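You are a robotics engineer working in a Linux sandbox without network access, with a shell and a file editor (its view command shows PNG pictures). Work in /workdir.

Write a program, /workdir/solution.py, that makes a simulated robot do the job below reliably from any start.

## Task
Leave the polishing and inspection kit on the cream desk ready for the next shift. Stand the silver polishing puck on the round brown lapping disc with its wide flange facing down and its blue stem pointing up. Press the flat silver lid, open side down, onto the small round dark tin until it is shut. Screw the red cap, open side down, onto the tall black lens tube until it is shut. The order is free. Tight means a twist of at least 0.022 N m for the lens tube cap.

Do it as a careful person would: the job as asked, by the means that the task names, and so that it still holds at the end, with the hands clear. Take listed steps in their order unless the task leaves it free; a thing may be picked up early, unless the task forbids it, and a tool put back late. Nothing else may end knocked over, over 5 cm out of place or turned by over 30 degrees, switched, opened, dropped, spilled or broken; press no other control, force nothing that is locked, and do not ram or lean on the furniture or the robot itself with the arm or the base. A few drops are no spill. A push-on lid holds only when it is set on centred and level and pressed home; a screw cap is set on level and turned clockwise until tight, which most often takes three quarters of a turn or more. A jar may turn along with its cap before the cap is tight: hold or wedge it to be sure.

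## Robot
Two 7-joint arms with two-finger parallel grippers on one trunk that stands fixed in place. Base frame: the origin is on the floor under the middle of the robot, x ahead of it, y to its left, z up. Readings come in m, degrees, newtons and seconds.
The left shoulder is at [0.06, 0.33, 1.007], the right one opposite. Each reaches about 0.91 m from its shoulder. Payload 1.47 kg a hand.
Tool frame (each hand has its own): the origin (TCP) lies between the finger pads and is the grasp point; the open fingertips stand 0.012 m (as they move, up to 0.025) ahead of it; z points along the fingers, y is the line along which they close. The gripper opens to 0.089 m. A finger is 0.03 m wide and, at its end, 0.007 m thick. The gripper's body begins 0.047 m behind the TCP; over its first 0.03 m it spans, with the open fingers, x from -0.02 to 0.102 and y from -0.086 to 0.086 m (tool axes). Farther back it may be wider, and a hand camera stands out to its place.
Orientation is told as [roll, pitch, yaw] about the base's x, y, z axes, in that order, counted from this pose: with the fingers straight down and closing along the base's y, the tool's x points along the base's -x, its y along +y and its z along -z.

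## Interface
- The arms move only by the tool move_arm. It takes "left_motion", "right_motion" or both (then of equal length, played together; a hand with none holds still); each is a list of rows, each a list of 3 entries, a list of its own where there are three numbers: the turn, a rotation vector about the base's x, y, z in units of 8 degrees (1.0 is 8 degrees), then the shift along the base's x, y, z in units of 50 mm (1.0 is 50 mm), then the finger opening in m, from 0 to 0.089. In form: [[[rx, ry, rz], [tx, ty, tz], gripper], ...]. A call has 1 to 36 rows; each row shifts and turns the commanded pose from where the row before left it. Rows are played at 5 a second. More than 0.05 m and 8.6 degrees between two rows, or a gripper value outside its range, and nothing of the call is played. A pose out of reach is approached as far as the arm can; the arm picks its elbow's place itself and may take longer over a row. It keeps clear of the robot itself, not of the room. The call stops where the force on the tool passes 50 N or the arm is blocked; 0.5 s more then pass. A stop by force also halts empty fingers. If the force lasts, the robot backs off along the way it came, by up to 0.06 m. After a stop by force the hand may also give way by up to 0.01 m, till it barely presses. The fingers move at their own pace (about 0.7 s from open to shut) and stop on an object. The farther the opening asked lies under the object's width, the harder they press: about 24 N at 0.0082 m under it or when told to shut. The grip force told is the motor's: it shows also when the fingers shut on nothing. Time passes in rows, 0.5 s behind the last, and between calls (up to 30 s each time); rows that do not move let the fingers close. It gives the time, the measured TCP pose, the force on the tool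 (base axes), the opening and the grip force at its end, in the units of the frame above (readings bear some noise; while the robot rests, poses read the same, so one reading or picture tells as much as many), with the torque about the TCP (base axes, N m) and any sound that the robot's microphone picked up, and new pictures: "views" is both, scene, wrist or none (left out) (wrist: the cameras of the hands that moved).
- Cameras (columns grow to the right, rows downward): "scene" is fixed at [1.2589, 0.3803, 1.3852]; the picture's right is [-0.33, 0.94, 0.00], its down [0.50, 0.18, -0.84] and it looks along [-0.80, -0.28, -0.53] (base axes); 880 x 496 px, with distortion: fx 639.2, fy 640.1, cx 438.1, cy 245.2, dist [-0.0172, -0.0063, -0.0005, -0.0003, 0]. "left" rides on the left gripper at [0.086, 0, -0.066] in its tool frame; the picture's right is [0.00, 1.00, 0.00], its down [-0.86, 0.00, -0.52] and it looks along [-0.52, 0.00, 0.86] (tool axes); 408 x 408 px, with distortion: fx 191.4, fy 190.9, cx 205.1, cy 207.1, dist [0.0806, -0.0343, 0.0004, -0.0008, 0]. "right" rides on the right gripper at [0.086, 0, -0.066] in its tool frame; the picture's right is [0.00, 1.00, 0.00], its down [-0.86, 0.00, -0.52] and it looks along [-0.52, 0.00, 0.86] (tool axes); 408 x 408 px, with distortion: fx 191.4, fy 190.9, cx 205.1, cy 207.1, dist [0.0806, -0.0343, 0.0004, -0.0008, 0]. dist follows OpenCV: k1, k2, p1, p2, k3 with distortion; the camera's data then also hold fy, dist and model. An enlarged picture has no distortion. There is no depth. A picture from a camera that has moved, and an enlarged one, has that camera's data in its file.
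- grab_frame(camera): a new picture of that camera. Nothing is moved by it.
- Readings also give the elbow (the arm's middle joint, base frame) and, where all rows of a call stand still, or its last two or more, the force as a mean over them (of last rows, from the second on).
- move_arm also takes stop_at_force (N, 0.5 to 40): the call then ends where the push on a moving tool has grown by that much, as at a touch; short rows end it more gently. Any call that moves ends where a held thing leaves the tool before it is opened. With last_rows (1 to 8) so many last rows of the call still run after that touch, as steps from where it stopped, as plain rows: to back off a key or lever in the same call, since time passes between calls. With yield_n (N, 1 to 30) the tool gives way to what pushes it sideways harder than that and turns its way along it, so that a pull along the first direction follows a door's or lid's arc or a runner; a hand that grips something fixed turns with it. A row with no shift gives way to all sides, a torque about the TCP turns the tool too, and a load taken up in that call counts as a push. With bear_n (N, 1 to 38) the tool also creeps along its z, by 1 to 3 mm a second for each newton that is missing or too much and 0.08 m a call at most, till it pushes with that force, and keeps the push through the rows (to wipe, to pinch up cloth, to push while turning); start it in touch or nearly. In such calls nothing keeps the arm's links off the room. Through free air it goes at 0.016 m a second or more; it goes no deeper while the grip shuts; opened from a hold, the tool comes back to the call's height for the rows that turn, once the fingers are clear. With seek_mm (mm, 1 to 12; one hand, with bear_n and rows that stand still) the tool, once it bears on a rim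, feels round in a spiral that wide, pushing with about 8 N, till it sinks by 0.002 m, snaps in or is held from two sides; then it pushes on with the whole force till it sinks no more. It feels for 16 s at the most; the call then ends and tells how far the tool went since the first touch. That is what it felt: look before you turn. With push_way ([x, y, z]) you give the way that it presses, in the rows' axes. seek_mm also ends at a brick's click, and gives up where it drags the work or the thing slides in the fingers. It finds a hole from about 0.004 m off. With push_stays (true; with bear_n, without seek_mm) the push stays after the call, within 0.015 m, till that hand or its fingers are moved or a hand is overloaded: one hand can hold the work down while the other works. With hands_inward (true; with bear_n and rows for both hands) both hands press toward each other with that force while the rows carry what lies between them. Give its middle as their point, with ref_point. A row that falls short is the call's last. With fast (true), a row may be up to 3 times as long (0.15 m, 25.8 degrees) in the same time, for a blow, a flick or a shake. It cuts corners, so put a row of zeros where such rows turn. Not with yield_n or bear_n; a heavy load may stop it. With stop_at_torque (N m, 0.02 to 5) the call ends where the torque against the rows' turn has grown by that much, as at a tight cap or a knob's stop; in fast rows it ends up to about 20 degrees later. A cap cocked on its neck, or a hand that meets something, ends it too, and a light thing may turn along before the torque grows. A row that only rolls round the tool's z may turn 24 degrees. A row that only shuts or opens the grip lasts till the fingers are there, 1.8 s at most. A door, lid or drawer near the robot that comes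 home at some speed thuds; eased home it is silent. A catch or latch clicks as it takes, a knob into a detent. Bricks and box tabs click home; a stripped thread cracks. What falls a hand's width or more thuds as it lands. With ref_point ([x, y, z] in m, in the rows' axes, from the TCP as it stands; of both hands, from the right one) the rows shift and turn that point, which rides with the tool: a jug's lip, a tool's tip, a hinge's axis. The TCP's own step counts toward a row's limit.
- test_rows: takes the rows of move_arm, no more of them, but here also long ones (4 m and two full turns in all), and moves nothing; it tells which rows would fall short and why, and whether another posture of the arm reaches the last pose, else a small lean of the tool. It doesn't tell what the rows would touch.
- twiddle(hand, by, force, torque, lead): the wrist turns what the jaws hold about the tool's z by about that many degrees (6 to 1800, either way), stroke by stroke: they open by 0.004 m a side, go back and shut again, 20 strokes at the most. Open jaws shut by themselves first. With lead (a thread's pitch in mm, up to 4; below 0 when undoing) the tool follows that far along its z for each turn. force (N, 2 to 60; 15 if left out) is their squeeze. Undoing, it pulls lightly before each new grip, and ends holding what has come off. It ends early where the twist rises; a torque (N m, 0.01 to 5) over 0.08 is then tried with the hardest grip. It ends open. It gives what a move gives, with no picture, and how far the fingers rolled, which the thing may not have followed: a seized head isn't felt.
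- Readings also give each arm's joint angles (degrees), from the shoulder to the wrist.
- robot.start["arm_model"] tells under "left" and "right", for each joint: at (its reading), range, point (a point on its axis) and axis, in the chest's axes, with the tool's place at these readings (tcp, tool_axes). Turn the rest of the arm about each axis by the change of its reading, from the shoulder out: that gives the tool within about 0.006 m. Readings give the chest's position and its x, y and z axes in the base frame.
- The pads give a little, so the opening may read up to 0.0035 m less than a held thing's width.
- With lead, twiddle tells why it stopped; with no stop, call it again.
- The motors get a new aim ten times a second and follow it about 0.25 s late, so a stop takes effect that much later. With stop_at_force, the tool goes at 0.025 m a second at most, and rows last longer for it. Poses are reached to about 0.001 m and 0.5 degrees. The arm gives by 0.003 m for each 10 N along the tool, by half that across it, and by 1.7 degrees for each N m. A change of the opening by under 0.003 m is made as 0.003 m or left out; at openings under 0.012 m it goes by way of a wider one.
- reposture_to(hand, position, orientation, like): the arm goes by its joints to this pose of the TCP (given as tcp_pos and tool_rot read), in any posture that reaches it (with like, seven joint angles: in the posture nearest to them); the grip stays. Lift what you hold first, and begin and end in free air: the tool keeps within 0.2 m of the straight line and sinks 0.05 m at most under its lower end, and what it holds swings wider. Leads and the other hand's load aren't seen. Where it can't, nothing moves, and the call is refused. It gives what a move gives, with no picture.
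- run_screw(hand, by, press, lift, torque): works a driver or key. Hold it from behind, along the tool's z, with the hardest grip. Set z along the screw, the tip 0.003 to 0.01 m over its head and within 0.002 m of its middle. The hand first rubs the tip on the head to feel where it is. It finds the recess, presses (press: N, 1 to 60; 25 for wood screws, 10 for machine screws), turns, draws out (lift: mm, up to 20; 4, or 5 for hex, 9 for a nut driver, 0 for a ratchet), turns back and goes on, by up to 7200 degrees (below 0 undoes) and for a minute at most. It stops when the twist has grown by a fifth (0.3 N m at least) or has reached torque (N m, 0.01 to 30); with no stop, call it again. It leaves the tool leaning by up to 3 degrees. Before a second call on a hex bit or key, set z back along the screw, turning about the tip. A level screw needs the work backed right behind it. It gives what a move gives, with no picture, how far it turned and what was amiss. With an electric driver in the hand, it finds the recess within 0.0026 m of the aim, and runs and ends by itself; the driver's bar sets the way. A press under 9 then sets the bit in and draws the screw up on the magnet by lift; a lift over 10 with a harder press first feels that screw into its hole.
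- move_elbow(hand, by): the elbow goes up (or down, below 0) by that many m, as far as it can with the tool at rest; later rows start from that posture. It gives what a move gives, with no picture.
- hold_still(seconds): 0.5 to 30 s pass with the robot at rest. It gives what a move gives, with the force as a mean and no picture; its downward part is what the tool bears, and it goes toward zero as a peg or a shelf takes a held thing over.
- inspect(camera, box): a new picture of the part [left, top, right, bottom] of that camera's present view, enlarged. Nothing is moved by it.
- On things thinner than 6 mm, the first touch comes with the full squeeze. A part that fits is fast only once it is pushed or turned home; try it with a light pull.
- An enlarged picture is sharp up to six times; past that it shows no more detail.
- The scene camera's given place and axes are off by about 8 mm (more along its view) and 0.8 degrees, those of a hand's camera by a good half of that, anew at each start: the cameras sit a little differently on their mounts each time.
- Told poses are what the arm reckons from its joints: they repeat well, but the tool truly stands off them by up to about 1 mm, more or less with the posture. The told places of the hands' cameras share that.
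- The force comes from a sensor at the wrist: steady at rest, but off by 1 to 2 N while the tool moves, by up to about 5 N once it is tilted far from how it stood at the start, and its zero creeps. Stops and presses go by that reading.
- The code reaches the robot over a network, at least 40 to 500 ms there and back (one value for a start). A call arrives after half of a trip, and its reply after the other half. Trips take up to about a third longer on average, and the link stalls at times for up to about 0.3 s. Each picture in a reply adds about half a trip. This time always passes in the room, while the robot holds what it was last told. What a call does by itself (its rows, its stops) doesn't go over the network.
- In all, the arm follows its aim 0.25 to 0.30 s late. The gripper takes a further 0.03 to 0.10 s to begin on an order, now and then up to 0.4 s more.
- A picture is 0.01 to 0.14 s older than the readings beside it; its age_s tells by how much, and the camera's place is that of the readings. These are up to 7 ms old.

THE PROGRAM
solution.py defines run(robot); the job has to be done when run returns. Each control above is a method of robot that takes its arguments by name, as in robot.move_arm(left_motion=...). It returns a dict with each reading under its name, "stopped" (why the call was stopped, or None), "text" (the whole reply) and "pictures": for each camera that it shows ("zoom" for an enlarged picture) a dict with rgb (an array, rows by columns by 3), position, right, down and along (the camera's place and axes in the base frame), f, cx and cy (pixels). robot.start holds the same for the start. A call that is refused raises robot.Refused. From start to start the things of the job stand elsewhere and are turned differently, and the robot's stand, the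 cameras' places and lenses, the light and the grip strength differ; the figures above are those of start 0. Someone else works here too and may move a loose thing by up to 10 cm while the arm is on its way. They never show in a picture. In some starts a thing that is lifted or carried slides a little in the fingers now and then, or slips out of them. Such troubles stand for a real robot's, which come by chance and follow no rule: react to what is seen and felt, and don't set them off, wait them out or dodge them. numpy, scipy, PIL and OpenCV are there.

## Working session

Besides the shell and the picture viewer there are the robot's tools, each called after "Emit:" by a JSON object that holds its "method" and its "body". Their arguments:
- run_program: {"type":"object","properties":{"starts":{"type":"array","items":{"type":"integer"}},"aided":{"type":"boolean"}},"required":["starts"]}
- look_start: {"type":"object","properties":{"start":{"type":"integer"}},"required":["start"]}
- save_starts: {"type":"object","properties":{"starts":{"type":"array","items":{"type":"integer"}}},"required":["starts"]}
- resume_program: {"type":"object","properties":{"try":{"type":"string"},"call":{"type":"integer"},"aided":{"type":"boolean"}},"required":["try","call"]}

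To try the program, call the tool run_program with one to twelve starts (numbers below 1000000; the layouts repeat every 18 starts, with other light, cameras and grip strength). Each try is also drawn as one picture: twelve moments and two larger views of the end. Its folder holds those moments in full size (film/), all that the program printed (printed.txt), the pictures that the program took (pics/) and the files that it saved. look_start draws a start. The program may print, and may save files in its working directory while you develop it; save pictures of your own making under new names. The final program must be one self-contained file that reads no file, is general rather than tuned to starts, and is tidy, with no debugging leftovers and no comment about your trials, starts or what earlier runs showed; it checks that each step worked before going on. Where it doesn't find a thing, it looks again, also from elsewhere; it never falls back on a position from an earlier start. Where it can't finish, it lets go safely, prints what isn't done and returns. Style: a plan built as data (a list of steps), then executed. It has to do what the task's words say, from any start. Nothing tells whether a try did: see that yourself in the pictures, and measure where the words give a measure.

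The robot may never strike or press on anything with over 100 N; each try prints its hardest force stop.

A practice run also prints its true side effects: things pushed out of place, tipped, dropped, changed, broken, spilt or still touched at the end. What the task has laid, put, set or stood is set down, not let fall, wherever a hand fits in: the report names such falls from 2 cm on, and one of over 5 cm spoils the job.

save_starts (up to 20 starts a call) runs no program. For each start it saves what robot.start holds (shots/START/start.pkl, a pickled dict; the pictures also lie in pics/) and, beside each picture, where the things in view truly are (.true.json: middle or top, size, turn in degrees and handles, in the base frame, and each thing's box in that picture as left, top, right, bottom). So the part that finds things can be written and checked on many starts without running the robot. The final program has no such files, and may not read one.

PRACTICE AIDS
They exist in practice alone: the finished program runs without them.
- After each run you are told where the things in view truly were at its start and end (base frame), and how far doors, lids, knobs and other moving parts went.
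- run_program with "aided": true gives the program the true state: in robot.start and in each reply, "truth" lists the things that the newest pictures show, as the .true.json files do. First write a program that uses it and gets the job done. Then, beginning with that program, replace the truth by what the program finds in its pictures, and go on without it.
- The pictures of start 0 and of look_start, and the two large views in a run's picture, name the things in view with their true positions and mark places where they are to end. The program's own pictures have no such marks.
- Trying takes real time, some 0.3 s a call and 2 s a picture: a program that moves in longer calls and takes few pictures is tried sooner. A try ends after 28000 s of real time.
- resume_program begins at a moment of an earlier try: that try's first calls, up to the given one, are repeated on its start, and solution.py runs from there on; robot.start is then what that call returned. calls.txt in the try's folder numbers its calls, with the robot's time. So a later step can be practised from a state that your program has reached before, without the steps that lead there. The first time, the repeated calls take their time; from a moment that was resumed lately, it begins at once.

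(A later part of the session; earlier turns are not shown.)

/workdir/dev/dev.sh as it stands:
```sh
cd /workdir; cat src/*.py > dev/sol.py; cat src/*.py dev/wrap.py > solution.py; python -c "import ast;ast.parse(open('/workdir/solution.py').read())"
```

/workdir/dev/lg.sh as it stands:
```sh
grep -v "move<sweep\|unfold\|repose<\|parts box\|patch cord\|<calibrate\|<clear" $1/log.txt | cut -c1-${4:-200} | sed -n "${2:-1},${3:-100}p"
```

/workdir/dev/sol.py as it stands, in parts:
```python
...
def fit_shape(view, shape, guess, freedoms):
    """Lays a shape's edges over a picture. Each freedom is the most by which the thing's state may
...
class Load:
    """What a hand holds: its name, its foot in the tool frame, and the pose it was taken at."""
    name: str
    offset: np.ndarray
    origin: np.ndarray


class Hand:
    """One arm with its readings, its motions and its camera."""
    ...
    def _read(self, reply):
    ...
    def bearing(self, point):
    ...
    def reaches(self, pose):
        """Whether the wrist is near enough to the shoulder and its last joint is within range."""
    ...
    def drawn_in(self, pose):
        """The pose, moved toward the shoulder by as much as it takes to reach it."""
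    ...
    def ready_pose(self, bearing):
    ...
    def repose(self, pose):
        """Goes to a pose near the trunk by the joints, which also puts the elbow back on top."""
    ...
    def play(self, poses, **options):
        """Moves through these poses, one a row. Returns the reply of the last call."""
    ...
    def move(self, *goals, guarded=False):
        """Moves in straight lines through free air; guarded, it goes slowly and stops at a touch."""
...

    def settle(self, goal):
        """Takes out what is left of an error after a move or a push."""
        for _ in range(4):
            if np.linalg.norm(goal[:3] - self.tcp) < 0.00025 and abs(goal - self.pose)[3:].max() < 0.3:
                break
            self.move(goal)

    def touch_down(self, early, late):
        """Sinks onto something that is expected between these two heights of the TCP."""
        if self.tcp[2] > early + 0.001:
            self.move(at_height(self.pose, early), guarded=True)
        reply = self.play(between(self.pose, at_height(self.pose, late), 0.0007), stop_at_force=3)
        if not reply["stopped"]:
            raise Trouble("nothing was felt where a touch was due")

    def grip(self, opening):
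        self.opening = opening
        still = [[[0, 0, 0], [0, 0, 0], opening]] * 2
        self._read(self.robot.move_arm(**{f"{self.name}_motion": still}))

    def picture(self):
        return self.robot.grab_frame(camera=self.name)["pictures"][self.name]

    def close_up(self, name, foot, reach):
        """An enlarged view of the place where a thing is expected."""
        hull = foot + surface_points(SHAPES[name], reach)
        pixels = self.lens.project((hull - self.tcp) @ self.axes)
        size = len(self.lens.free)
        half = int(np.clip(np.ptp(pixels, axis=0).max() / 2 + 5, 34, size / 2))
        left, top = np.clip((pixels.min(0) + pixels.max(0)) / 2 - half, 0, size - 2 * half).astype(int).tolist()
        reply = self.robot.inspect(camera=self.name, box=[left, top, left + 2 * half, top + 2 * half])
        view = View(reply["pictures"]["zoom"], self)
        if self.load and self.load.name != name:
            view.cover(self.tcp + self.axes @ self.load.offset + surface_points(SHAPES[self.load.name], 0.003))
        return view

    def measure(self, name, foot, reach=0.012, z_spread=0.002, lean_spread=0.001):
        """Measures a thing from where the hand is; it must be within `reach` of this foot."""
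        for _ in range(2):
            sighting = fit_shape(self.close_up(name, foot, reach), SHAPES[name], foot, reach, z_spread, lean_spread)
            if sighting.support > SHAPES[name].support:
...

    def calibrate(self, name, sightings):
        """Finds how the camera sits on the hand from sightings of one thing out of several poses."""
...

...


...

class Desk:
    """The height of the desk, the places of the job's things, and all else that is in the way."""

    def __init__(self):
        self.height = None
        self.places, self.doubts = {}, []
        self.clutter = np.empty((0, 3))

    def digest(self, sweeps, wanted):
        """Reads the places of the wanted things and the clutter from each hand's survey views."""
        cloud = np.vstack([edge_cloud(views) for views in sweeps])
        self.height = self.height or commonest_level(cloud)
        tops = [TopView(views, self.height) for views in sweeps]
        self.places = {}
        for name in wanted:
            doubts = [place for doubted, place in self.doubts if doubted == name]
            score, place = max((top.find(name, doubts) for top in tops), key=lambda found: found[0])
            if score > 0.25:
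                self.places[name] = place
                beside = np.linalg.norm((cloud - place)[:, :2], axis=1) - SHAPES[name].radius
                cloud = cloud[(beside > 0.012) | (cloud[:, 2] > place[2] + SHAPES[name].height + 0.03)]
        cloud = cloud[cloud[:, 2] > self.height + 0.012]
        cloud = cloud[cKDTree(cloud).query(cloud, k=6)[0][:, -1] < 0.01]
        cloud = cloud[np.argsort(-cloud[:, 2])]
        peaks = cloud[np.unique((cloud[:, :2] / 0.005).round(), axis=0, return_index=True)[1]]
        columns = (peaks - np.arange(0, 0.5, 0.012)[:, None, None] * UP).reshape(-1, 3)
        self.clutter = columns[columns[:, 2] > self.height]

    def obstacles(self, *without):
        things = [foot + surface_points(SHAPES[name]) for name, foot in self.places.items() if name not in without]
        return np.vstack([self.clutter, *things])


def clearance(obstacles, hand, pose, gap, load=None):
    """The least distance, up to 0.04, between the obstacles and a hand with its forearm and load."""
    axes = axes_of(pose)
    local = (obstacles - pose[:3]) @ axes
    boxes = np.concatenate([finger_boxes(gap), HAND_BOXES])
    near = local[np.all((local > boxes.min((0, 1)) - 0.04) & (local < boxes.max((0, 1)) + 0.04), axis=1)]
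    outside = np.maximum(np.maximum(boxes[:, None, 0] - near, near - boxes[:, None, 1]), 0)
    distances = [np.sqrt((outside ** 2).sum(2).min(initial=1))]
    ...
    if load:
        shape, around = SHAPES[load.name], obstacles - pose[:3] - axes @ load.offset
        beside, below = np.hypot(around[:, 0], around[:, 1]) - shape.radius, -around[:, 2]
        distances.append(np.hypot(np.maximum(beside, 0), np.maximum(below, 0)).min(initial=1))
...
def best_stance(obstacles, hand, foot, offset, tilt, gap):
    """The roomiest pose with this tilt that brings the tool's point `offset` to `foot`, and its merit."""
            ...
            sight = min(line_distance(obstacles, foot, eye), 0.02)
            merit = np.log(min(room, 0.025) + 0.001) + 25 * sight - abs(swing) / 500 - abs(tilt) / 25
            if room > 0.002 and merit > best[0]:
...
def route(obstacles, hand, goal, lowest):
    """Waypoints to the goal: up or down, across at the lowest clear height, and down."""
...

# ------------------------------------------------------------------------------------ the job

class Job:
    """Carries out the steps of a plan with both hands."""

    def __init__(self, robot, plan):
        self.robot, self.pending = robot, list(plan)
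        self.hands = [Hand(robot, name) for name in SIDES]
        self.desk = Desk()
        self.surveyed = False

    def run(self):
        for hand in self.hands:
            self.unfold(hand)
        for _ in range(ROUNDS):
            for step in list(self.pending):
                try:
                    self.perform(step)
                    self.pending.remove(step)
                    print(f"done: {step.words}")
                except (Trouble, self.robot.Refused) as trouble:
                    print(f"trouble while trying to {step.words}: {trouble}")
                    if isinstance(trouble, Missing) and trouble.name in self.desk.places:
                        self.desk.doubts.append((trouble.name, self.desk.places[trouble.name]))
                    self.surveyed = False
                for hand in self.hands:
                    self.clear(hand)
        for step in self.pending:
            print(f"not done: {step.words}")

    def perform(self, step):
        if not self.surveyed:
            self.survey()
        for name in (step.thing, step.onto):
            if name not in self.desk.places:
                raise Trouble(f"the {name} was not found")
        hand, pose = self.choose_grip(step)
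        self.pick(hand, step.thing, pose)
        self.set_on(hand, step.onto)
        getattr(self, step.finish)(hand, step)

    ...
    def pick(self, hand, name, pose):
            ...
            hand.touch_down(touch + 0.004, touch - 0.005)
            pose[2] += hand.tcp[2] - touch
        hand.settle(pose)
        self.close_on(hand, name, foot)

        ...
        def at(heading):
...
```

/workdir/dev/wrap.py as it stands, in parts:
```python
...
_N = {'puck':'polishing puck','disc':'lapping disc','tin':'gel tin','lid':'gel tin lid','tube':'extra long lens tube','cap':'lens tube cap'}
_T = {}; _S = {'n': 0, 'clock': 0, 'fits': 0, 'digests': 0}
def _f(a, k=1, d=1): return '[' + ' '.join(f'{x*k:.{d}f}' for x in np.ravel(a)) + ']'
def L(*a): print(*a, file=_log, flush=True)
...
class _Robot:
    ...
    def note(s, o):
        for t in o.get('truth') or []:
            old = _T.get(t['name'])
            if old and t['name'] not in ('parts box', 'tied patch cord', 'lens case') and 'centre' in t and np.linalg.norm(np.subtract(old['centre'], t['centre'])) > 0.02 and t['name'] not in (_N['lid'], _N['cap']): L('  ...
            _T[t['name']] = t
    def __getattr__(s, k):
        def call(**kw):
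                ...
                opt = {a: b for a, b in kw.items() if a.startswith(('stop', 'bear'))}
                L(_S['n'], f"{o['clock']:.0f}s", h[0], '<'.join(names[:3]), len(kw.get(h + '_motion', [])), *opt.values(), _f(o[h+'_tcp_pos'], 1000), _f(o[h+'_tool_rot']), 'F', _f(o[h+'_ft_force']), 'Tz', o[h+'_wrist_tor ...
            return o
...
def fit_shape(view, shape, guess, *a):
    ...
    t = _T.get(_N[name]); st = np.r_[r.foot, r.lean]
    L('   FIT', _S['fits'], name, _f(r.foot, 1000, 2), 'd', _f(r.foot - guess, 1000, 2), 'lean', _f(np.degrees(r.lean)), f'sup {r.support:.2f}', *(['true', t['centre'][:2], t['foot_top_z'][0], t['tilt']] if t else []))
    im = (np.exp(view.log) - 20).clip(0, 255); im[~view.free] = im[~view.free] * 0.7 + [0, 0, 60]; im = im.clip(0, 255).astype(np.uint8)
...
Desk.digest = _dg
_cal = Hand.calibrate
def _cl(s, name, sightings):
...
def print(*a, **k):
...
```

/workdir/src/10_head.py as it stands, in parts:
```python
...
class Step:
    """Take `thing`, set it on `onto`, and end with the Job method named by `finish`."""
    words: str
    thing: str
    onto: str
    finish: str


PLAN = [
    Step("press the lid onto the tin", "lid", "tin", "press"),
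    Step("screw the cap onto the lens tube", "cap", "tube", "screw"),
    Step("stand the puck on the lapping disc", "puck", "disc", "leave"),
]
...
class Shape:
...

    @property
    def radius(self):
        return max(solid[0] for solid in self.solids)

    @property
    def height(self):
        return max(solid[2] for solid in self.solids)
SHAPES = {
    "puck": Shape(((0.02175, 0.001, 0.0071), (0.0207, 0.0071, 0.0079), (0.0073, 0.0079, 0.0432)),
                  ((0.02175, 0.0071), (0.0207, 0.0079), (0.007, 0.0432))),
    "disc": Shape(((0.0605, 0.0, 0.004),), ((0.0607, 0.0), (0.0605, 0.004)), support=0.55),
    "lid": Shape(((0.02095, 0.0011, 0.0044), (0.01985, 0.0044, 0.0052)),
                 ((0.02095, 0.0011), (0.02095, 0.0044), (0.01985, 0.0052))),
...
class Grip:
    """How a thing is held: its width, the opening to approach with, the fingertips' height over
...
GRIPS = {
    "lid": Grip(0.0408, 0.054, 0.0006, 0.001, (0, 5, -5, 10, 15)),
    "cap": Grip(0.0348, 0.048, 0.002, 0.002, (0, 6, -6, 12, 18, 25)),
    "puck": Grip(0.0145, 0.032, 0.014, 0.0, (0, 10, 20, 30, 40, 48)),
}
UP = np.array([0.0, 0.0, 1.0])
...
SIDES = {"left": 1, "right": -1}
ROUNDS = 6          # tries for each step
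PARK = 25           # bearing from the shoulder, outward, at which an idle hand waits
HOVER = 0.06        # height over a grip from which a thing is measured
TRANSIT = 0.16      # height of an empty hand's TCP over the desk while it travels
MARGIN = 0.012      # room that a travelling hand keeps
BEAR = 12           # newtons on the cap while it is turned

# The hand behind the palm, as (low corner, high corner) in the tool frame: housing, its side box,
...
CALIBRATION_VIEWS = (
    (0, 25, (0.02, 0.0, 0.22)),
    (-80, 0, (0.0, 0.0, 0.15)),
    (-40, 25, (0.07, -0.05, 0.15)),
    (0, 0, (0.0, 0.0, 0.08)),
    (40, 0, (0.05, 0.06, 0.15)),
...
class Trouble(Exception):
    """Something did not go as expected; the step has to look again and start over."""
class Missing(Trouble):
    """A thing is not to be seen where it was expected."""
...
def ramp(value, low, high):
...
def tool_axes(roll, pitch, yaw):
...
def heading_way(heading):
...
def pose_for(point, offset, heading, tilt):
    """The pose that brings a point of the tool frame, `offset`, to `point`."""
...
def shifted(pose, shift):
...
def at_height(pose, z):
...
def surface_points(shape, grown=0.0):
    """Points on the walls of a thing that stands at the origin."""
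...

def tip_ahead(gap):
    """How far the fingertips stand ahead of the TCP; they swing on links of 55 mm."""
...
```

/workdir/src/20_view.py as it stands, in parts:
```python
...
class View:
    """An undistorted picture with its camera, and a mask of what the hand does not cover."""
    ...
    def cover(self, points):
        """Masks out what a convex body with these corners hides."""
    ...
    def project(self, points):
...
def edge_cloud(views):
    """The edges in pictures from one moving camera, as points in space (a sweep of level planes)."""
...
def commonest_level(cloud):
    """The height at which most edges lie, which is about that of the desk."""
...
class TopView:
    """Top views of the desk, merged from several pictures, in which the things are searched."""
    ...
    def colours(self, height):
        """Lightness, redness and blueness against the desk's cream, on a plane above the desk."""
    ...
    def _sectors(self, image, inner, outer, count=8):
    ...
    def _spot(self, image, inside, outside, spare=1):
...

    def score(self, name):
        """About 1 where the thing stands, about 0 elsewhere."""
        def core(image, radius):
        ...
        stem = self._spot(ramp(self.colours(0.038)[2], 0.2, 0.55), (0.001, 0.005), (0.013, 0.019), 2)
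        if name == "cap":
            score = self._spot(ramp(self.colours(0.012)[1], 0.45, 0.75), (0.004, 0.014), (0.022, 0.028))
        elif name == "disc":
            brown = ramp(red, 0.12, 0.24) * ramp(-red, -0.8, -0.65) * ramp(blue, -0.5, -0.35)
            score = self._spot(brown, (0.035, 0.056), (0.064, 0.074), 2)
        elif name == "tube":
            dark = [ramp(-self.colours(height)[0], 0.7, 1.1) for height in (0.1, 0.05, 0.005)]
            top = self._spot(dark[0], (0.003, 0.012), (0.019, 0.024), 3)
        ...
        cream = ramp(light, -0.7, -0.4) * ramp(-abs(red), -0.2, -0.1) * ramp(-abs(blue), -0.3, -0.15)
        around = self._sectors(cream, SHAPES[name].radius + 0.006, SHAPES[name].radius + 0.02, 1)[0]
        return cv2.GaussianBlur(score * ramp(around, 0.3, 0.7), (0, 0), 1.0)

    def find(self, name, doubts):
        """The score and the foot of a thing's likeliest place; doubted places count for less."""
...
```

```bash
cd /workdir && mkdir -p old && cp -r src old/src_a && python - <<'E'
def sub(path, *pairs):
    s=open(path).read()
    for a,b in pairs:
        assert s.count(a)==1, (path,a,s.count(a))
        s=s.replace(a,b)
    open(path,'w').write(s)
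def between(path,a,b,new):
    s=open(path).read(); i=s.index(a); j=s.index(b,i) if b else len(s)
    open(path,'w').write(s[:i]+new+s[j:])
sub('src/10_head.py',
('''    """Take `thing`, set it on `onto`, and end with the Job method named by `finish`."""
    words: str
    thing: str
    onto: str
    finish: str
''','''    """Set `thing` on `onto`, centred within `tolerance`, then do the Job method named by `finish`."""
    words: str
    thing: str
    onto: str
    tolerance: float
    finish: str
'''),
('"tin", "press")','"tin", 0.0015, "press")'),('"tube", "screw")','"tube", 0.0015, "screw")'),('"disc", "leave")','"disc", 0.015, "leave")'),
('''    @property
    def feels_desk(self):
        """Whether the tips go so low that the desk has to be found by touch."""
        return self.tips < 0.005

''',''),
('Grip(0.0145, 0.032','Grip(0.0155, 0.032'),
('ROUNDS = 6 ','ROUNDS = 8 '),
('''BEAR = 12           # newtons on the cap while it is turned
''','''BEAR = 13           # newtons on the cap while it is turned
TIGHT = 0.035       # twist in newton metres at which the cap counts as shut
'''),
('''def tip_ahead(gap):''','''def slack(name):
    """How far a held thing can slide down before it leaves the fingers."""
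    return SHAPES[name].height - GRIPS[name].tips


def tip_ahead(gap):'''))
sub('src/20_view.py',
('''    def score(self, name):
        """About 1 where the thing stands, about 0 elsewhere."""''','''    def score(self, name):
        """About 1 where the thing stands on the desk or on the disc, about 0 elsewhere."""'''),
('''        if name == "cap":
            score = self._spot(ramp(self.colours(0.012)''','''        brown = ramp(red, 0.12, 0.24) * ramp(-red, -0.8, -0.65) * ramp(blue, -0.5, -0.35)
        disc = self._spot(brown, (0.035, 0.056), (0.064, 0.074), 2)
        if name == "cap":
            score = self._spot(ramp(self.colours(0.012)'''),
('''            brown = ramp(red, 0.12, 0.24) * ramp(-red, -0.8, -0.65) * ramp(blue, -0.5, -0.35)
            score = self._spot(brown, (0.035, 0.056), (0.064, 0.074), 2)
''','''            score = disc
'''),
('''        around = self._sectors(cream, SHAPES''','''        ground = np.maximum(cream, core(disc > 0.5, 0.06) > 0.001)
        around = self._sectors(ground, SHAPES'''))
between('src/20_view.py','    def find(self',None,'''    def find(self, name, doubts, near=None):
        """The score and the foot of a thing's likeliest place; doubted places count for less."""
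        cells = self.CORNER + np.indices(self.SIZE).transpose(1, 2, 0) * self.CELL
        score = self.score(name) * ramp(-cells[..., 0], -1.0, -0.85)
        for place in doubts:
            score[np.linalg.norm(cells - place[:2], axis=2) < 0.02] *= 0.7
        if near is not None:
            score *= 0.4 + 0.6 * ramp(-np.linalg.norm(cells - near[:2], axis=2), -0.3, -0.12)
        best = np.unravel_index(score.argmax(), score.shape)
        patches, _ = ndimage.label(score >= 0.85 * score[best])
        return float(score[best]), np.append(cells[patches == patches[best]].mean(0), self.desk)
''')
sub('src/40_hand.py',
('''its foot in the tool frame, and the pose it was taken at."""
    name: str
    offset: np.ndarray
    origin: np.ndarray''','''and its foot in the tool frame."""
    name: str
    offset: np.ndarray'''),("its name, and","its name and"))
between('src/40_hand.py','    def settle(self','    def calibrate','''    def settle(self, goal):
        """Takes out what is left of an error after a move or a push."""
        for _ in range(4):
            if np.linalg.norm(goal[:3] - self.tcp) < 0.0008 and abs(goal - self.pose)[3:].max() < 0.7:
                break
            self.move(goal)

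    def touch_down(self, pose, early):
        """Sinks toward a pose, slowly from `early` above it on. Returns whether it felt a touch."""
        if self.tcp[2] > pose[2] + early + 0.002:
            self.move(shifted(pose, early * UP), guarded=True)
        self.settle(shifted(pose, early * UP))
        rows = between(self.pose, at_height(self.pose, pose[2] - 0.005), 0.0007)
        return bool(self.play(rows, stop_at_force=3)["stopped"])

    def bear(self, poses, force, **options):
        """Moves through these poses while pressing down; the push leans in against the arm's give."""
        way = -UP - LEAN * heading_way(self.bearing(self.tcp))
        return self.play(poses, bear_n=force, push_way=way.tolist(), **options)

    def grip(self, opening):
        self.opening = opening
        still = [[[0, 0, 0], [0, 0, 0], opening]] * 2
        self._read(self.robot.move_arm(**{f"{self.name}_motion": still}))

    def load_foot(self):
        return self.tcp + self.axes @ self.load.offset

    def view(self, reply, camera, of=None):
        """A picture as a view in which the held thing is masked, unless the picture is of it."""
        view = View(reply["pictures"][camera], self)
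        if self.load and self.load.name != of:
            view.cover(self.load_foot() + surface_points(SHAPES[self.load.name], 0.003))
        return view

    def look(self):
        return self.view(self.robot.grab_frame(camera=self.name), self.name)

    def close_up(self, name, foot, reach):
        """An enlarged view of the place where a thing is expected."""
        hull = foot + surface_points(SHAPES[name], reach)
        pixels = self.lens.project((hull - self.tcp) @ self.axes)
        size = len(self.lens.free)
        half = int(np.clip(np.ptp(pixels, axis=0).max() / 2 + 5, 34, size / 2))
        left, top = np.clip((pixels.min(0) + pixels.max(0)) / 2 - half, 0, size - 2 * half).astype(int).tolist()
        reply = self.robot.inspect(camera=self.name, box=[left, top, left + 2 * half, top + 2 * half])
        return self.view(reply, "zoom", name)

    def _fit(self, name, foot, freedoms):
        view = self.close_up(name, foot, np.linalg.norm(freedoms[0]))
        sighting = fit_shape(view, SHAPES[name], np.r_[foot, 0, 0], np.array(freedoms))
        if sighting.support < SHAPES[name].support:
            raise Missing(name)
        return sighting

    def measure(self, name, foot, reach=0.012, depth=0.0015):
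        """Measures an upright thing that stands within `reach` of this foot and `depth` of its level."""
        ray = self.tcp + self.axes @ self.lens.origin - foot
        return self._fit(name, foot, [[reach, 0, 0, 0, 0], [0, reach, 0, 0, 0], [*depth * ray / ray[2], 0, 0]])

    def measure_load(self):
        """Measures how the held thing sits in the fingers, where it can only slide and swing."""
        ahead, aside = heading_way(self.pose[3]), heading_way(self.pose[3] + 90)
        freedoms = [[*0.007 * ahead, 0, 0], [*0.007 * UP, 0, 0], [0, 0, 0, *15 * ahead[:2]], [*0.0006 * aside, 0, 0]]
        foot = self._fit(self.load.name, self.load_foot() - 0.002 * UP, freedoms).foot
        if abs((foot - self.load_foot()) @ ahead) > 0.002:
            self.load.offset = (np.r_[foot[:2], self.load_foot()[2]] - self.tcp) @ self.axes

''')
sub('src/10_head.py',('''TIGHT = 0.035 ''','''LEAN = 0.25         # how far a downward push has to lean toward the shoulder to stay in place
TIGHT = 0.035 '''))
between('src/50_room.py','class Desk','def clearance','''class Desk:
    """The height of the desk, the places of the job's things, and all else that is in the way."""

    def __init__(self):
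        self.height = None
        self.places, self.doubts = {}, []
        self.clutter = np.empty((0, 3))

    def top_of(self, name):
        return self.places[name] + SHAPES[name].height * UP

    def seat(self, step):
        return self.top_of(step.onto) + GRIPS[step.thing].seat * UP

    def raised(self, name):
        """Whether a thing is taken to rest on another one."""
        return name in self.places and self.places[name][2] > self.height + 0.0025

    def search(self, tops, name, near=None):
        """Notes where top views show a thing, or forgets its place. Returns whether they show it."""
        doubts = [place for doubted, place in self.doubts if doubted == name]
        score, place = max((top.find(name, doubts, near) for top in tops), key=lambda found: found[0])
        self.places.pop(name, None)
        if "disc" in self.places and np.linalg.norm(place - self.places["disc"]) < SHAPES["disc"].radius:
            place[2] += SHAPES["disc"].height
        if score > 0.25:
            self.places[name] = place
        return name in self.places

    def digest(self, sweeps, wanted):
        """Reads the places of the wanted things and the clutter from each hand's survey views."""
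        cloud = np.vstack([edge_cloud(views) for views in sweeps])
        self.height = self.height or commonest_level(cloud)
        tops = [TopView(views, self.height) for views in sweeps]
        for name in sorted(wanted, key=lambda name: name != "disc"):
            self.search(tops, name)
        for name, place in self.places.items():
            beside = np.linalg.norm((cloud - place)[:, :2], axis=1) - SHAPES[name].radius
            cloud = cloud[(beside > 0.012) | (cloud[:, 2] > place[2] + SHAPES[name].height + 0.03)]
        cloud = cloud[cloud[:, 2] > self.height + 0.012]
        cloud = cloud[cKDTree(cloud).query(cloud, k=6)[0][:, -1] < 0.01]
        cloud = cloud[np.argsort(-cloud[:, 2])]
        peaks = cloud[np.unique((cloud[:, :2] / 0.005).round(), axis=0, return_index=True)[1]]
        columns = (peaks - np.arange(0, 0.5, 0.012)[:, None, None] * UP).reshape(-1, 3)
        self.clutter = columns[columns[:, 2] > self.height]

    def obstacles(self, *without):
        things = [foot + surface_points(SHAPES[name]) for name, foot in self.places.items() if name not in without]
        return np.vstack([self.clutter, *things])


''')
sub('src/50_room.py',
("shape.radius, -around[:, 2]","shape.radius, -around[:, 2] - slack(load.name)"),
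("merit = np.log(min(room, 0.025) + 0.001)","merit = np.log(np.clip(room, 0, 0.025) + 0.001)"))
open('src/60_job.py','w').write('''

# ------------------------------------------------------------------------------------ the job

class Job:
    """Carries out the steps of a plan with both hands."""

    def __init__(self, robot, plan):
        self.robot, self.pending = robot, list(plan)
        self.hands = [Hand(robot, name) for name in SIDES]
        self.desk = Desk()
        self.surveyed = False
        self.home = None
        self.screwed = 0.0

    def run(self):
        for hand in self.hands:
            self.unfold(hand)
        for _ in range(ROUNDS):
            for step in list(self.pending):
                try:
                    self.perform(step)
                    self.pending.remove(step)
                    print(f"done: {step.words}")
                except (Trouble, self.robot.Refused) as trouble:
                    print(f"trouble while trying to {step.words}: {trouble}")
                    self.surveyed = False
                self.clear(*self.hands)
        for step in self.pending:
            print(f"not done: {step.words}")

    def perform(self, step):
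        """Looks at the thing, and sets it on its target again until it is centred and finished."""
        if not self.surveyed:
            self.survey()
        for name in (step.thing, step.onto):
            if name not in self.desk.places:
                raise Trouble(f"the {name} was not found")
        for _ in range(5):
            hand, pose = self.choose_grip(step)
            self.clear(*[other for other in self.hands if other is not hand])
            hand.grip(GRIPS[step.thing].opening)
            self.hover(hand, shifted(pose, HOVER * UP))
            miss = self.locate(hand, step.thing) - self.desk.seat(step)
            if np.hypot(*miss[:2]) < step.tolerance and getattr(self, step.finish)(hand, step):
                return
            self.take(hand, step.thing, *pose[3:])
            self.set_on(hand, step)
        raise Trouble(f"the {step.thing} does not seat on the {step.onto}")

    # Getting about

    def unfold(self, hand):
        """Lifts a hand from wherever it starts and turns its camera outward."""
        hand.play(between(hand.pose, np.r_[min(hand.tcp[0], 0.45), hand.tcp[1], 1.12, hand.pose[3:]], 0.035))
        hand.play(between(hand.pose, np.r_[0.42, 0.36 * hand.side, 1.17, hand.pose[3:]], 0.035))
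        hand.repose(hand.ready_pose(PARK * hand.side))

    def parked(self, hand):
        return np.linalg.norm(hand.ready_pose(PARK * hand.side)[:3] - hand.tcp) < 0.01

    def in_the_way(self, hand, *without):
        return self.desk.obstacles(*without, hand.load and hand.load.name)

    def go(self, hand, goal):
        """Takes a hand to a pose: high above the small things if empty, as low as can be if not."""
        if self.parked(hand):
            hand.repose(hand.ready_pose(hand.bearing(goal)))
        lowest = goal[2] if hand.load else max(self.desk.height + TRANSIT, min(goal[2], hand.tcp[2]))
        hand.move(*route(self.in_the_way(hand), hand, goal, lowest))

    def hover(self, hand, pose):
        """Goes to this pose, or as far above it as leaves room all round."""
        obstacles = self.in_the_way(hand)
        options = [hand.drawn_in(shifted(pose, rise * UP)) for rise in np.arange(0, 0.12, 0.01)]
        self.go(hand, next((option for option in options
                            if clearance(obstacles, hand, option, hand.gap, hand.load) > MARGIN), options[-1]))

    def clear(self, *hands):
        """Puts back what these hands still hold and parks them."""
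        for hand, _ in itertools.product(hands, range(3)):
            try:
                if hand.load:
                    self.put_back(hand)
                if not self.parked(hand):
                    self.go(hand, hand.ready_pose(hand.bearing(hand.tcp)))
                    hand.repose(hand.ready_pose(PARK * hand.side))
            except (Trouble, self.robot.Refused) as trouble:
                print(f"trouble while clearing the {hand.name} hand: {trouble}")
                self.surveyed = False

    # Finding the things

    def survey(self):
        """Sweeps both cameras over the desk; each is calibrated the first time."""
        wanted = [name for step in self.pending if not self.desk.raised(step.thing) or step.onto not in self.desk.places
                  for name in (step.thing, step.onto)]
        self.desk.digest([self.sweep(hand) for hand in self.hands], wanted)
        if any(hand.mount is None for hand in self.hands):
            for hand in self.hands:
                if hand.mount is None:
                    self.calibrate(hand)
            self.desk.digest([self.sweep(hand) for hand in self.hands], wanted)
        self.surveyed = True

    def sweep(self, hand):
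        stations = [np.array([0.43 + 0.06 * (k % 2), hand.side * (0.02 + 0.07 * k), 1.19, 0, 48]) for k in range(8)]
        hand.opening, views = 0.0, []
        hand.repose(hand.ready_pose(hand.bearing(stations[0])))
        for station in stations:
            hand.move(station)
            views.append(hand.look())
        hand.move(hand.ready_pose(PARK * hand.side))
        return views

    def calibrate(self, hand):
        """Looks at the most accessible thing from several sides to learn the camera's true mount."""
        obstacles, options = self.desk.obstacles(), []
        for (name, foot), middle in itertools.product(self.desk.places.items(), (0, -40, 40)):
            poses = [pose_for(foot + SHAPES[name].height * UP, offset, hand.bearing(foot) + middle + swing, tilt)
                     for swing, tilt, offset in CALIBRATION_VIEWS]
            poses = [pose for pose in poses if hand.reaches(pose) and clearance(obstacles, hand, pose, 0.05) > 0.03]
            merit = len(poses) - 1.5 * (name in ("disc", "tube")) - np.linalg.norm(foot - hand.shoulder)
            options.append((merit - 2 * sum(doubted == name for doubted, _ in self.desk.doubts), name, poses))
        _, name, poses = max(options, key=lambda option: option[0], default=(0, None, []))
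        if len(poses) < 4:
            raise Trouble(f"the {hand.name} camera has nothing to be calibrated on")
        hand.grip(0.05)
        sightings, foot = [], self.desk.places[name]
        for pose in poses:
            self.go(hand, pose)
            try:
                sightings.append(hand.measure(name, foot, 0.028, 0.02))
            except Missing:
                self.desk.doubts.append((name, foot))
                raise
            foot = np.mean([sighting.foot for sighting in sightings], 0)
        self.desk.height = hand.calibrate(name, sightings)[2]
        self.desk.places = {name: np.r_[place[:2], self.desk.height] for name, place in self.desk.places.items()}
        self.clear(hand)

    def locate(self, hand, name):
        """Measures a thing at its known place from close by, if need be again from higher up."""
        place = self.desk.places[name]
        for reach in (0.012, 0.02):
            try:
                self.desk.places[name] = np.r_[hand.measure(name, place, reach).foot[:2], place[2]]
                return self.desk.places[name]
            except Missing:
                hand.move(hand.drawn_in(shifted(hand.pose, 0.025 * UP)))
        self.desk.doubts.append((name, place))
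        self.desk.places[name] = np.r_[place[:2], self.desk.height]
        raise Missing(name)

    def look_round(self, hand, name):
        """Rises where the hand is and looks for a thing that has left its place."""
        place = self.desk.places[name]
        hand.move(hand.drawn_in(at_height(hand.pose, self.desk.height + TRANSIT + 0.03)))
        if not self.desk.search([TopView([hand.look()], self.desk.height)], name, place):
            raise Missing(name)
        self.desk.places[name][:2] = hand.measure(name, self.desk.places[name], 0.025).foot[:2]

    # Taking and setting down

    def choose_grip(self, step):
        """The hand and pose that take the thing so that it can also be set on its target."""
        grip, best = GRIPS[step.thing], (-np.inf, None, None)
        source, target = self.desk.places[step.thing], self.desk.seat(step)
        at_target = self.desk.obstacles(step.thing, step.onto)
        at_source = at_target if self.desk.raised(step.thing) else self.desk.obstacles(step.thing)
        for hand, tilt in itertools.product(self.hands, grip.tilts):
            merit, pose = best_stance(at_source, hand, source, grip.offset(tilt), tilt, grip.opening)
            merit += best_stance(at_target, hand, target, grip.offset(tilt), tilt, grip.opening)[0]
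            merit -= np.linalg.norm(target - hand.shoulder) + 0.2 * self.parked(hand)
            best = max(best, (merit, hand, pose), key=lambda option: option[0])
        if best[1] is None:
            raise Trouble(f"no grip takes the {step.thing} to the {step.onto}")
        return best[1:]

    def take(self, hand, name, heading, tilt):
        """Comes down round a measured thing from above and shuts the fingers on it."""
        grip, foot = GRIPS[name], self.desk.places[name]
        pose = pose_for(foot, grip.offset(tilt), heading, tilt)
        hand.move(hand.drawn_in(at_height(pose, hand.tcp[2])))
        if name == "puck" or foot[2] > self.desk.height + 0.01:
            pose[2] -= 0.0025
            hand.move(pose, guarded=True)
        else:
            touch = foot[2] + tip_ahead(hand.gap) * np.cos(np.radians(tilt)) + 0.016 * abs(np.sin(np.radians(tilt)))
            if not hand.touch_down(at_height(pose, touch), 0.004):
                raise Trouble(f"the desk was not felt beside the {name}")
            pose[2] += hand.tcp[2] - touch
            self.home = foot
        hand.settle(pose)
        hand.grip(0.0)
        if abs(hand.gap - grip.width) > 0.004:
            hand.grip(grip.opening)
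            raise Trouble(f"the fingers did not close on the {name}")
        hand.load = Load(name, (foot - hand.tcp) @ hand.axes * [1, 0, 1])
        if not self.desk.raised(name):
            self.home = foot

    def stance(self, hand, foot, *without):
        """The pose in which the hand stands what it holds at this place, if there is room for it."""
        load = hand.load
        return best_stance(self.in_the_way(hand, *without), hand, foot, load.offset, hand.pose[4],
                           GRIPS[load.name].opening)[1]

    def set_on(self, hand, step):
        """Carries the held thing to its target, following that if it has been moved, and lets go."""
        for _ in range(3):
            pose = self.stance(hand, self.desk.seat(step), step.onto)
            if pose is None:
                raise Trouble(f"there is no room for the hand at the {step.onto}")
            self.hover(hand, shifted(pose, (slack(step.thing) + MARGIN) * UP - 0.045 * heading_way(pose[3])))
            if step.finish != "leave":
                hand.measure_load()
            try:
                self.locate(hand, step.onto)
                self.land(hand, step, *pose[3:])
                return self.release(hand)
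            except Missing:
                self.look_round(hand, step.onto)
        raise Missing(step.onto)

    def land(self, hand, step, heading, tilt):
        """Lowers the held thing until it touches its target, and corrects where it touches."""
        seat = self.desk.places[step.thing] = self.desk.seat(step)
        pose, early = pose_for(seat, hand.load.offset, heading, tilt), slack(step.thing) + 0.004
        hand.move(hand.drawn_in(at_height(pose, hand.tcp[2])))
        for _ in range(4):
            if not hand.touch_down(pose, early):
                raise Missing(step.onto)
            if np.hypot(*(hand.load_foot() - seat)[:2]) < step.tolerance / 2:
                break
            pose[2], early = hand.tcp[2], 0.003

    def release(self, hand):
        name, hand.load = hand.load.name, None
        hand.grip(GRIPS[name].opening)

    def put_back(self, hand):
        """Stands the held thing on the desk where it was taken, or as near to that as there is room."""
        name, obstacles = hand.load.name, self.in_the_way(hand)
        for step, angle in itertools.product((0, 0.03, 0.06, 0.09), range(-90, 91, 45)):
            spot = self.home + step * heading_way(angle)
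            room = np.linalg.norm((obstacles - spot)[:, :2], axis=1).min() - SHAPES[name].radius
            pose = self.stance(hand, spot) if room > 0.008 else None
            if pose is not None:
                self.hover(hand, shifted(pose, (slack(name) + MARGIN) * UP))
                hand.touch_down(pose, slack(name) + 0.004)
                self.desk.places[name] = spot
                return self.release(hand)
        raise Trouble(f"there is no room to put the {name} down")

    # Finishing a step: the hand hovers over the centred thing; the result is whether it holds

    def leave(self, hand, step):
        return self.desk.raised(step.thing)

    def press(self, hand, step):
        """Presses the lid's middle with the shut fingers, harder each time, until it snaps."""
        above, (heading, tilt) = hand.pose, hand.pose[3:]
        tip = [-0.013 * np.sign(tilt) * (abs(tilt) > 1.5), 0, tip_ahead(0)]
        hand.grip(0.0)
        if not hand.touch_down(pose_for(self.desk.top_of(step.thing), tip, heading, tilt), 0.005):
            raise Missing(step.thing)
        shut = any("snap" in hand.bear([hand.pose] * 15, force)["text"] for force in (24, 31, 38))
        hand.move(shifted(hand.pose, 0.04 * UP), above)
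        hand.grip(GRIPS[step.thing].opening)
        self.locate(hand, step.thing)
        return shut

    def free_headings(self, hand, step):
        """The first and last heading between which the hand can turn clockwise round the cap."""
        obstacles, grip = self.desk.obstacles(step.thing, step.onto), GRIPS[step.thing]
        foot, (start, tilt) = self.desk.places[step.thing], hand.pose[3:]

        def last(heading, way):
            pose = pose_for(foot, grip.offset(tilt), heading + way, tilt)
            free = all(hand.reaches(place) and clearance(obstacles, hand, place, grip.opening) > MARGIN
                       for place in (pose, shifted(pose, 0.03 * UP)))
            return last(heading + way, way) if free else heading

        return last(start, 5), last(start, -5)

    def screw(self, hand, step):
        """Turns the cap clockwise in strokes, bearing down so that the desk holds the tube. It is
        tight when, after turning freely, it stops two strokes running at the wanted twist."""
        first, last = self.free_headings(hand, step)
        grip, tilt, stops = GRIPS[step.thing], hand.pose[4], 0

        def round_cap(offset, start, end):
            headings = np.linspace(start, end, int(abs(end - start) / 7.5) + 2)
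            axis = hand.tcp + hand.axes @ offset
            return [pose_for(axis, offset, heading, hand.pose[4]) for heading in headings[1:]]

        for _ in range(int(800 / max(first - last, 40)) + 3):
            hand.move(*round_cap(grip.offset(tilt), hand.pose[3], first))
            self.locate(hand, step.thing)
            self.take(hand, step.thing, first, tilt)
            hand.bear([hand.pose] * 8, BEAR)
            start = hand.pose[3]
            stopped = hand.bear(round_cap(hand.load.offset, start, last), BEAR, stop_at_torque=TIGHT)["stopped"]
            turned = start - hand.pose[3]
            hand.move(shifted(hand.pose, 0.002 * UP))
            self.desk.places[step.thing][:2] = self.desk.places[step.onto][:2] = hand.load_foot()[:2]
            self.release(hand)
            hand.move(hand.drawn_in(shifted(hand.pose, 0.03 * UP)))
            self.screwed += max(turned - 25 * bool(stopped), 0)
            stops = (stops + 1 if turned < 35 else 1) if stopped else 0
            if stops == 2:
                self.locate(hand, step.thing)
                return self.screwed > 60
        raise Trouble("the cap does not come tight")


def run(robot):
    Job(robot, PLAN).run()
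''')
sub('src/60_job.py',('''            pose[2] += hand.tcp[2] - touch
            self.home = foot
''','''            pose[2] += hand.tcp[2] - touch
'''))
sub('dev/wrap.py',
('''            old = _T.get(t['name'])
            if old and t['name'] not in ('parts box', 'tied patch cord', 'lens case') and 'centre' in t and np.linalg.norm(np.subtract(old['centre'], t['centre'])) > 0.02 and t['name'] not in (_N['lid'], _N['cap']): L('   TRUTH moved', t['name'], old['centre'], t['centre'])
            _T[t['name']] = t
''','''            if t['name'] not in _N.values() or 'centre' not in t: continue
            old = _T.get(t['name']); _T[t['name']] = t; n = [k for k in _N if _N[k] == t['name']][0]
            h = next((h for h in _HANDS if h.load and h.load.name == n), None)
            if h:
                ax = tool_axes(*o[h.name + '_tool_rot']); d = np.array(t['centre']) - o[h.name + '_tcp_pos'] - ax @ h.load.offset - SHAPES[n].height / 2 * UP
                yaw = o[h.name + '_tool_rot'][2] + 180; d = np.array([d @ heading_way(yaw), d @ heading_way(yaw + 90), d[2], t['tilt'] / 2000])
                if _S.get('load') is not h.load or abs(d - _S['d']).max() > 0.0017: L('   HELD', n, _f(d[:3], 1000), 'tilt', t['tilt']); _S['d'] = d; _S['load'] = h.load
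            elif old and (np.linalg.norm(np.subtract(old['centre'], t['centre'])) > 0.004 or abs(old['tilt'] - t['tilt']) > 2): L('   TRUTH', n, old['centre'], t['centre'], 'tilt', t['tilt'])
'''),
("_T = {};","_HANDS = []; _T = {};"),
("'d', _f(r.foot - guess, 1000, 2), 'lean', _f(np.degrees(r.lean))","'d', _f(r.foot - guess[:3], 1000, 1), 'lean', _f(r.lean)"),
("_cal = Hand.calibrate","_hi = Hand.__init__\ndef _h(s, *a): _hi(s, *a); _HANDS.append(s)\nHand.__init__ = _h\n_cal = Hand.calibrate"),
("round(o[h+'_finger_gap']*1000, 1),","round(o[h+'_finger_gap']*1000, 1), *([o[h+'_grip_force']] if names[0] == 'grip' else []),"))
E
sh dev/dev.sh; python -m pyflakes dev/sol.py 2>/dev/null; grep -n "self.desk.top_of\|top_of" src/60_job.py | head -3
```

```text
265:        if not hand.touch_down(pose_for(self.desk.top_of(step.thing), tip, heading, tilt), 0.005):
```

Emit:
{"method": "run_program", "body": {"starts": [1], "aided": true}}

```text
start 1: the program crashed; ended at 215 s after 122 calls; force stops 0; side effects: tape tin/cap is still touched; picture: runs/015_start1/film.png
truly, at the start (base frame, m): polishing puck middle [0.784, 0.145, 0.771], turned -16.0 degrees; lapping disc middle [0.6, 0.134, 0.752], turned 26.0 degrees; gel tin middle [0.629, -0.114, 0.758], turned -2.0 degrees; extra long lens tube middle [0.53, -0.153, 0.8], turned 148.0 degrees; lens tube cap middle [0.627, -0.35, 0.756], turned -90.0 degrees; gel tin lid middle [0.637, -0.17, 0.752], turned -90.0 degrees; spare lamp supply current dial middle [0.444, 0.863, 0.848], turned to 0.0 degrees (shut 0.0, open 180.0); mounted lens middle [0.6, 0.503, 0.756], turned -90.0 degrees; spare amplifier middle [0.62, 0.89, 1.03], turned -108.0 degrees; stereo microscope power button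 middle [0.633, 0.433, 0.778], slid to -0.0 (shut 0.0, open 0.002); lens case middle [0.712, -0.441, 0.761], turned -90.0 degrees; microscope head middle [0.762, 0.363, 1.02], slid to 0.0238 (shut 0.0, open 0.024)
truly, at the end (base frame, m): polishing puck middle [0.784, 0.145, 0.771], turned -16.0 degrees; lapping disc middle [0.6, 0.134, 0.752], turned 26.0 degrees; gel tin middle [0.629, -0.114, 0.758], turned -2.0 degrees; extra long lens tube middle [0.53, -0.153, 0.8], turned 148.0 degrees; gel tin lid middle [0.585, -0.131, 0.787], turned 5.0 degrees; lens tube cap middle [0.627, -0.35, 0.756], turned -90.0 degrees; parts box middle [0.817, -0.15, 0.775], turned -90.0 degrees; lens case middle [0.712, -0.441, 0.761], turned -90.0 degrees; mounted lens middle [0.6, 0.503, 0.756], turned -90.0 degrees; microscope head middle [0.762, 0.363, 1.02], slid to 0.0238 (shut 0.0, open 0.024); microscope zoom knob middle [0.786, 0.41, 1.01], turned to 0.0 degrees (shut 0.0, open 120.0); tied patch cord middle [0.975, -0.214, 0.755], turned -90.0 degrees; tied patch cord middle [0.975, -0.014, 0.755], turned -95.0 degrees
truly, parts that move: spare lamp supply current dial turns from 0 (shut) to 180 (open) degrees: 0 at the start, 0 to 0 on the way, 0 at the end; stereo microscope power button slides from 0 (shut) to 2 (open) mm: -0 at the start, -0 to -0 on the way, -0 at the end; microscope head slides from 0 (shut) to 24 (open) mm: 23.8 at the start, 23.8 to 23.8 on the way, 23.8 at the end; microscope zoom knob turns from 0 (shut) to 120 (open) degrees: 0 at the start, 0 to 0 on the way, 0 at the end; microscope focus knob turns from 0 (shut) to 300 (open) degrees: 297.5 at the start, 297.5 to 297.5 on the way, 297.5 at the end
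Traceback (most recent call last):
  File "solution.py", line 1179, in run
    t = _tm.time(); _run(_Robot(robot)); L('real', round(_tm.time() - t), 'cpu', round(_tm.process_time()))
                    ~~~~^^^^^^^^^^^^^^^
  File "solution.py", line 1109, in run
    Job(robot, PLAN).run()
    ~~~~~~~~~~~~~~~~~~~~^^
  File "solution.py", line 813, in run
    self.perform(step)
    ~~~~~~~~~~~~^^^^^^
  File "solution.py", line 839, in perform
    self.set_on(hand, step)
    ~~~~~~~~~~~^^^^^^^^^^^^
  File "solution.py", line 1007, in set_on
    hand.measure_load()
    ~~~~~~~~~~~~~~~~~^^
  File "solution.py", line 655, in measure_load
    foot = self._fit(self.load.name, self.load_foot() - 0.002 * UP, freedoms).foot
           ~~~~~~~~~^^^^^^^^^^^^^^^^^^^^^^^^^^^^^^^^^^^^^^^^^^^^^^^^^^^^^^^^^
  File "solution.py", line 640, in _fit
    view = self.close_up(name, foot, np.linalg.norm(freedoms[0]))
  File "solution.py", line 636, in close_up
    reply = self.robot.inspect(camera=self.name, box=[left, top, left + 2 * half, top + 2 * half])
  File "solution.py", line 1135, in call
    o = getattr(s.r, k)(**kw); _S['n'] += 1; s.note(o)
                                             ~~~~~~^^^
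  File "solution.py", line 1129, in note
    ax = tool_axes(*o[h.name + '_tool_rot']); d = np.array(t['centre']) - o[h.name + '_tcp_pos'] - ax @ h.load.offset - SHAPES[n].height / 2 * UP
                    ~^^^^^^^^^^^^^^^^^^^^^^
KeyError: 'right_tool_rot'
```

```bash
cd /workdir && python - <<'E'
s=open('dev/wrap.py').read()
s=s.replace("            if h:\n","            if h and h.name + '_tool_rot' not in o: continue\n            if h:\n")
open('dev/wrap.py','w').write(s)
E
sh dev/dev.sh; sh dev/lg.sh runs/015_start1 1 100 170 | grep -v "FIT [0-9] \|FIT 1[0-2] "
```

```text
   DIGEST 14s desk 0.7486 21736 {'disc': '[602 137] e[2 3]', 'lid': '[640 -165] e[3 5]', 'tin': '[628 -114] e[-1 -0]', 'cap': '[625 -347] e[-2 3]', 'tube': '[531 -152] e[
   MOUNT left disc [-3.3 -1.5 -2.9] [-0.07 0.29 -0.18] foot [599.98 132.97 751.95]
   MOUNT right cap [0.2 0.0 -5.7] [-0.36 0.30 0.23] foot [626.10 -351.13 751.19]
   DIGEST 17s desk 0.7512 20885 {'disc': '[600 135] e[-0 1]', 'lid': '[635 -168] e[-2 2]', 'tin': '[628 -114] e[-1 0]', 'cap': '[626 -348] e[-1 2]', 'tube': '[528 -154] e
   GRIP lid right [-74.3 0.0] bearing 16 room 21.0 0.8s
111 194s r grip<perform<run 2 [403.7 -491.2 1076.6] [0.2 0.2 155.0] F [-0.2 -0.4 -0.3] Tz 0.01 g 54.0 0.0 j3/7 -36 14 
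113 200s r move<go<hover 21 [635.5 -168.4 835.6] [0.0 0.0 105.7] F [-0.2 -0.3 -0.4] Tz 0.01 g 54.0 j3/7 -4 88 
   FIT 13 lid [635.87 -170.83 750.80] d [0.6 -2.5 -0.4] lean [0.0 0.0] sup 0.85 true [0.637, -0.17] 0.75 0
115 201s r move<take<perform 1 [635.3 -170.9 835.3] [0.0 0.0 105.7] F [-0.2 -0.5 -0.5] Tz 0.01 g 54.0 j3/7 -4 88 
116 204s r move<touch_down<take 12 5 [635.8 -171.0 778.0] [0.0 0.0 105.7] F [-0.3 -0.4 -0.2] Tz 0.01 g 54.0 j3/7 -4 88 
117 205s r move<settle<touch_down 1 [635.8 -171.1 777.1] [0.0 0.0 105.7] F [-0.2 -0.4 -0.3] Tz 0.02 g 54.0 j3/7 -4 88 
118 208s r touch_down<take<perform 13 3 [636.0 -171.2 772.3] [0.0 0.0 105.7] F [0.0 -0.6 0.1] Tz 0.01 g 54.0 j3/7 -4 88 stopped in row 11 (right hand): the force on the t
119 209s r move<settle<take 1 [635.9 -171.0 774.2] [0.0 0.0 105.7] F [-0.3 -0.5 -0.5] Tz 0.0 g 54.0 j3/7 -4 88 
120 211s r grip<take<perform 2 [635.8 -170.5 774.8] [0.0 0.0 105.7] F [-0.2 -0.4 -0.4] Tz 0.0 g 42.4 27.8 j3/7 -4 88 
   HELD lid [-0.9 -0.6 -0.4] tilt 0
121 215s r move<go<hover 16 [584.3 -130.2 808.4] [0.0 0.0 -159.2] F [-0.2 -0.6 -0.3] Tz 0.0 g 42.4 j3/7 14 6 
```

Emit:
{"method": "run_program", "body": {"starts": [1], "aided": true}}

```text
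start 1: the program ran to its end; ended at 407 s after 223 calls; force stops 0; side effects: none; picture: runs/016_start1/film.png
truly, at the start (base frame, m): polishing puck middle [0.784, 0.145, 0.771], turned -16.0 degrees; lapping disc middle [0.6, 0.134, 0.752], turned 26.0 degrees; gel tin middle [0.629, -0.114, 0.758], turned -2.0 degrees; extra long lens tube middle [0.53, -0.153, 0.8], turned 148.0 degrees; lens tube cap middle [0.627, -0.35, 0.756], turned -90.0 degrees; gel tin lid middle [0.637, -0.17, 0.752], turned -90.0 degrees; spare lamp supply current dial middle [0.444, 0.863, 0.848], turned to 0.0 degrees (shut 0.0, open 180.0); mounted lens middle [0.6, 0.503, 0.756], turned -90.0 degrees; spare amplifier middle [0.62, 0.89, 1.03], turned -108.0 degrees; stereo microscope power button middle [0.633, 0.433, 0.778], slid to -0.0 (shut 0.0, open 0.002); lens case middle [0.712, -0.441, 0.761], turned -90.0 degrees; microscope head middle [0.762, 0.363, 1.02], slid to 0.0238 (shut 0.0, open 0.024)
truly, at the end (base frame, m): polishing puck middle [0.601, 0.133, 0.775], turned -21.0 degrees; lapping disc middle [0.6, 0.134, 0.752], turned 26.0 degrees; gel tin middle [0.628, -0.115, 0.758], turned -1.0 degrees; extra long lens tube middle [0.532, -0.153, 0.8], turned 149.0 degrees; mounted lens middle [0.6, 0.503, 0.756], turned -90.0 degrees; microscope head middle [0.762, 0.363, 1.02], slid to 0.0238 (shut 0.0, open 0.024); microscope zoom knob middle [0.786, 0.41, 1.01], turned to 0.0 degrees (shut 0.0, open 120.0); lens tube cap middle [0.532, -0.153, 0.856], turned -68.0 degrees; lens case middle [0.712, -0.441, 0.761], turned -90.0 degrees
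truly, parts that move: spare lamp supply current dial turns from 0 (shut) to 180 (open) degrees: 0 at the start, 0 to 0 on the way, 0 at the end; stereo microscope power button slides from 0 (shut) to 2 (open) mm: -0 at the start, -0 to -0 on the way, -0 at the end; microscope head slides from 0 (shut) to 24 (open) mm: 23.8 at the start, 23.8 to 23.8 on the way, 23.8 at the end; microscope zoom knob turns from 0 (shut) to 120 (open) degrees: 0 at the start, 0 to 0 on the way, 0 at the end; microscope focus knob turns from 0 (shut) to 300 (open) degrees: 297.5 at the start, 297.5 to 297.5 on the way, 297.5 at the end
done: press the lid onto the tin
done: screw the cap onto the lens tube
done: stand the puck on the lapping disc
```

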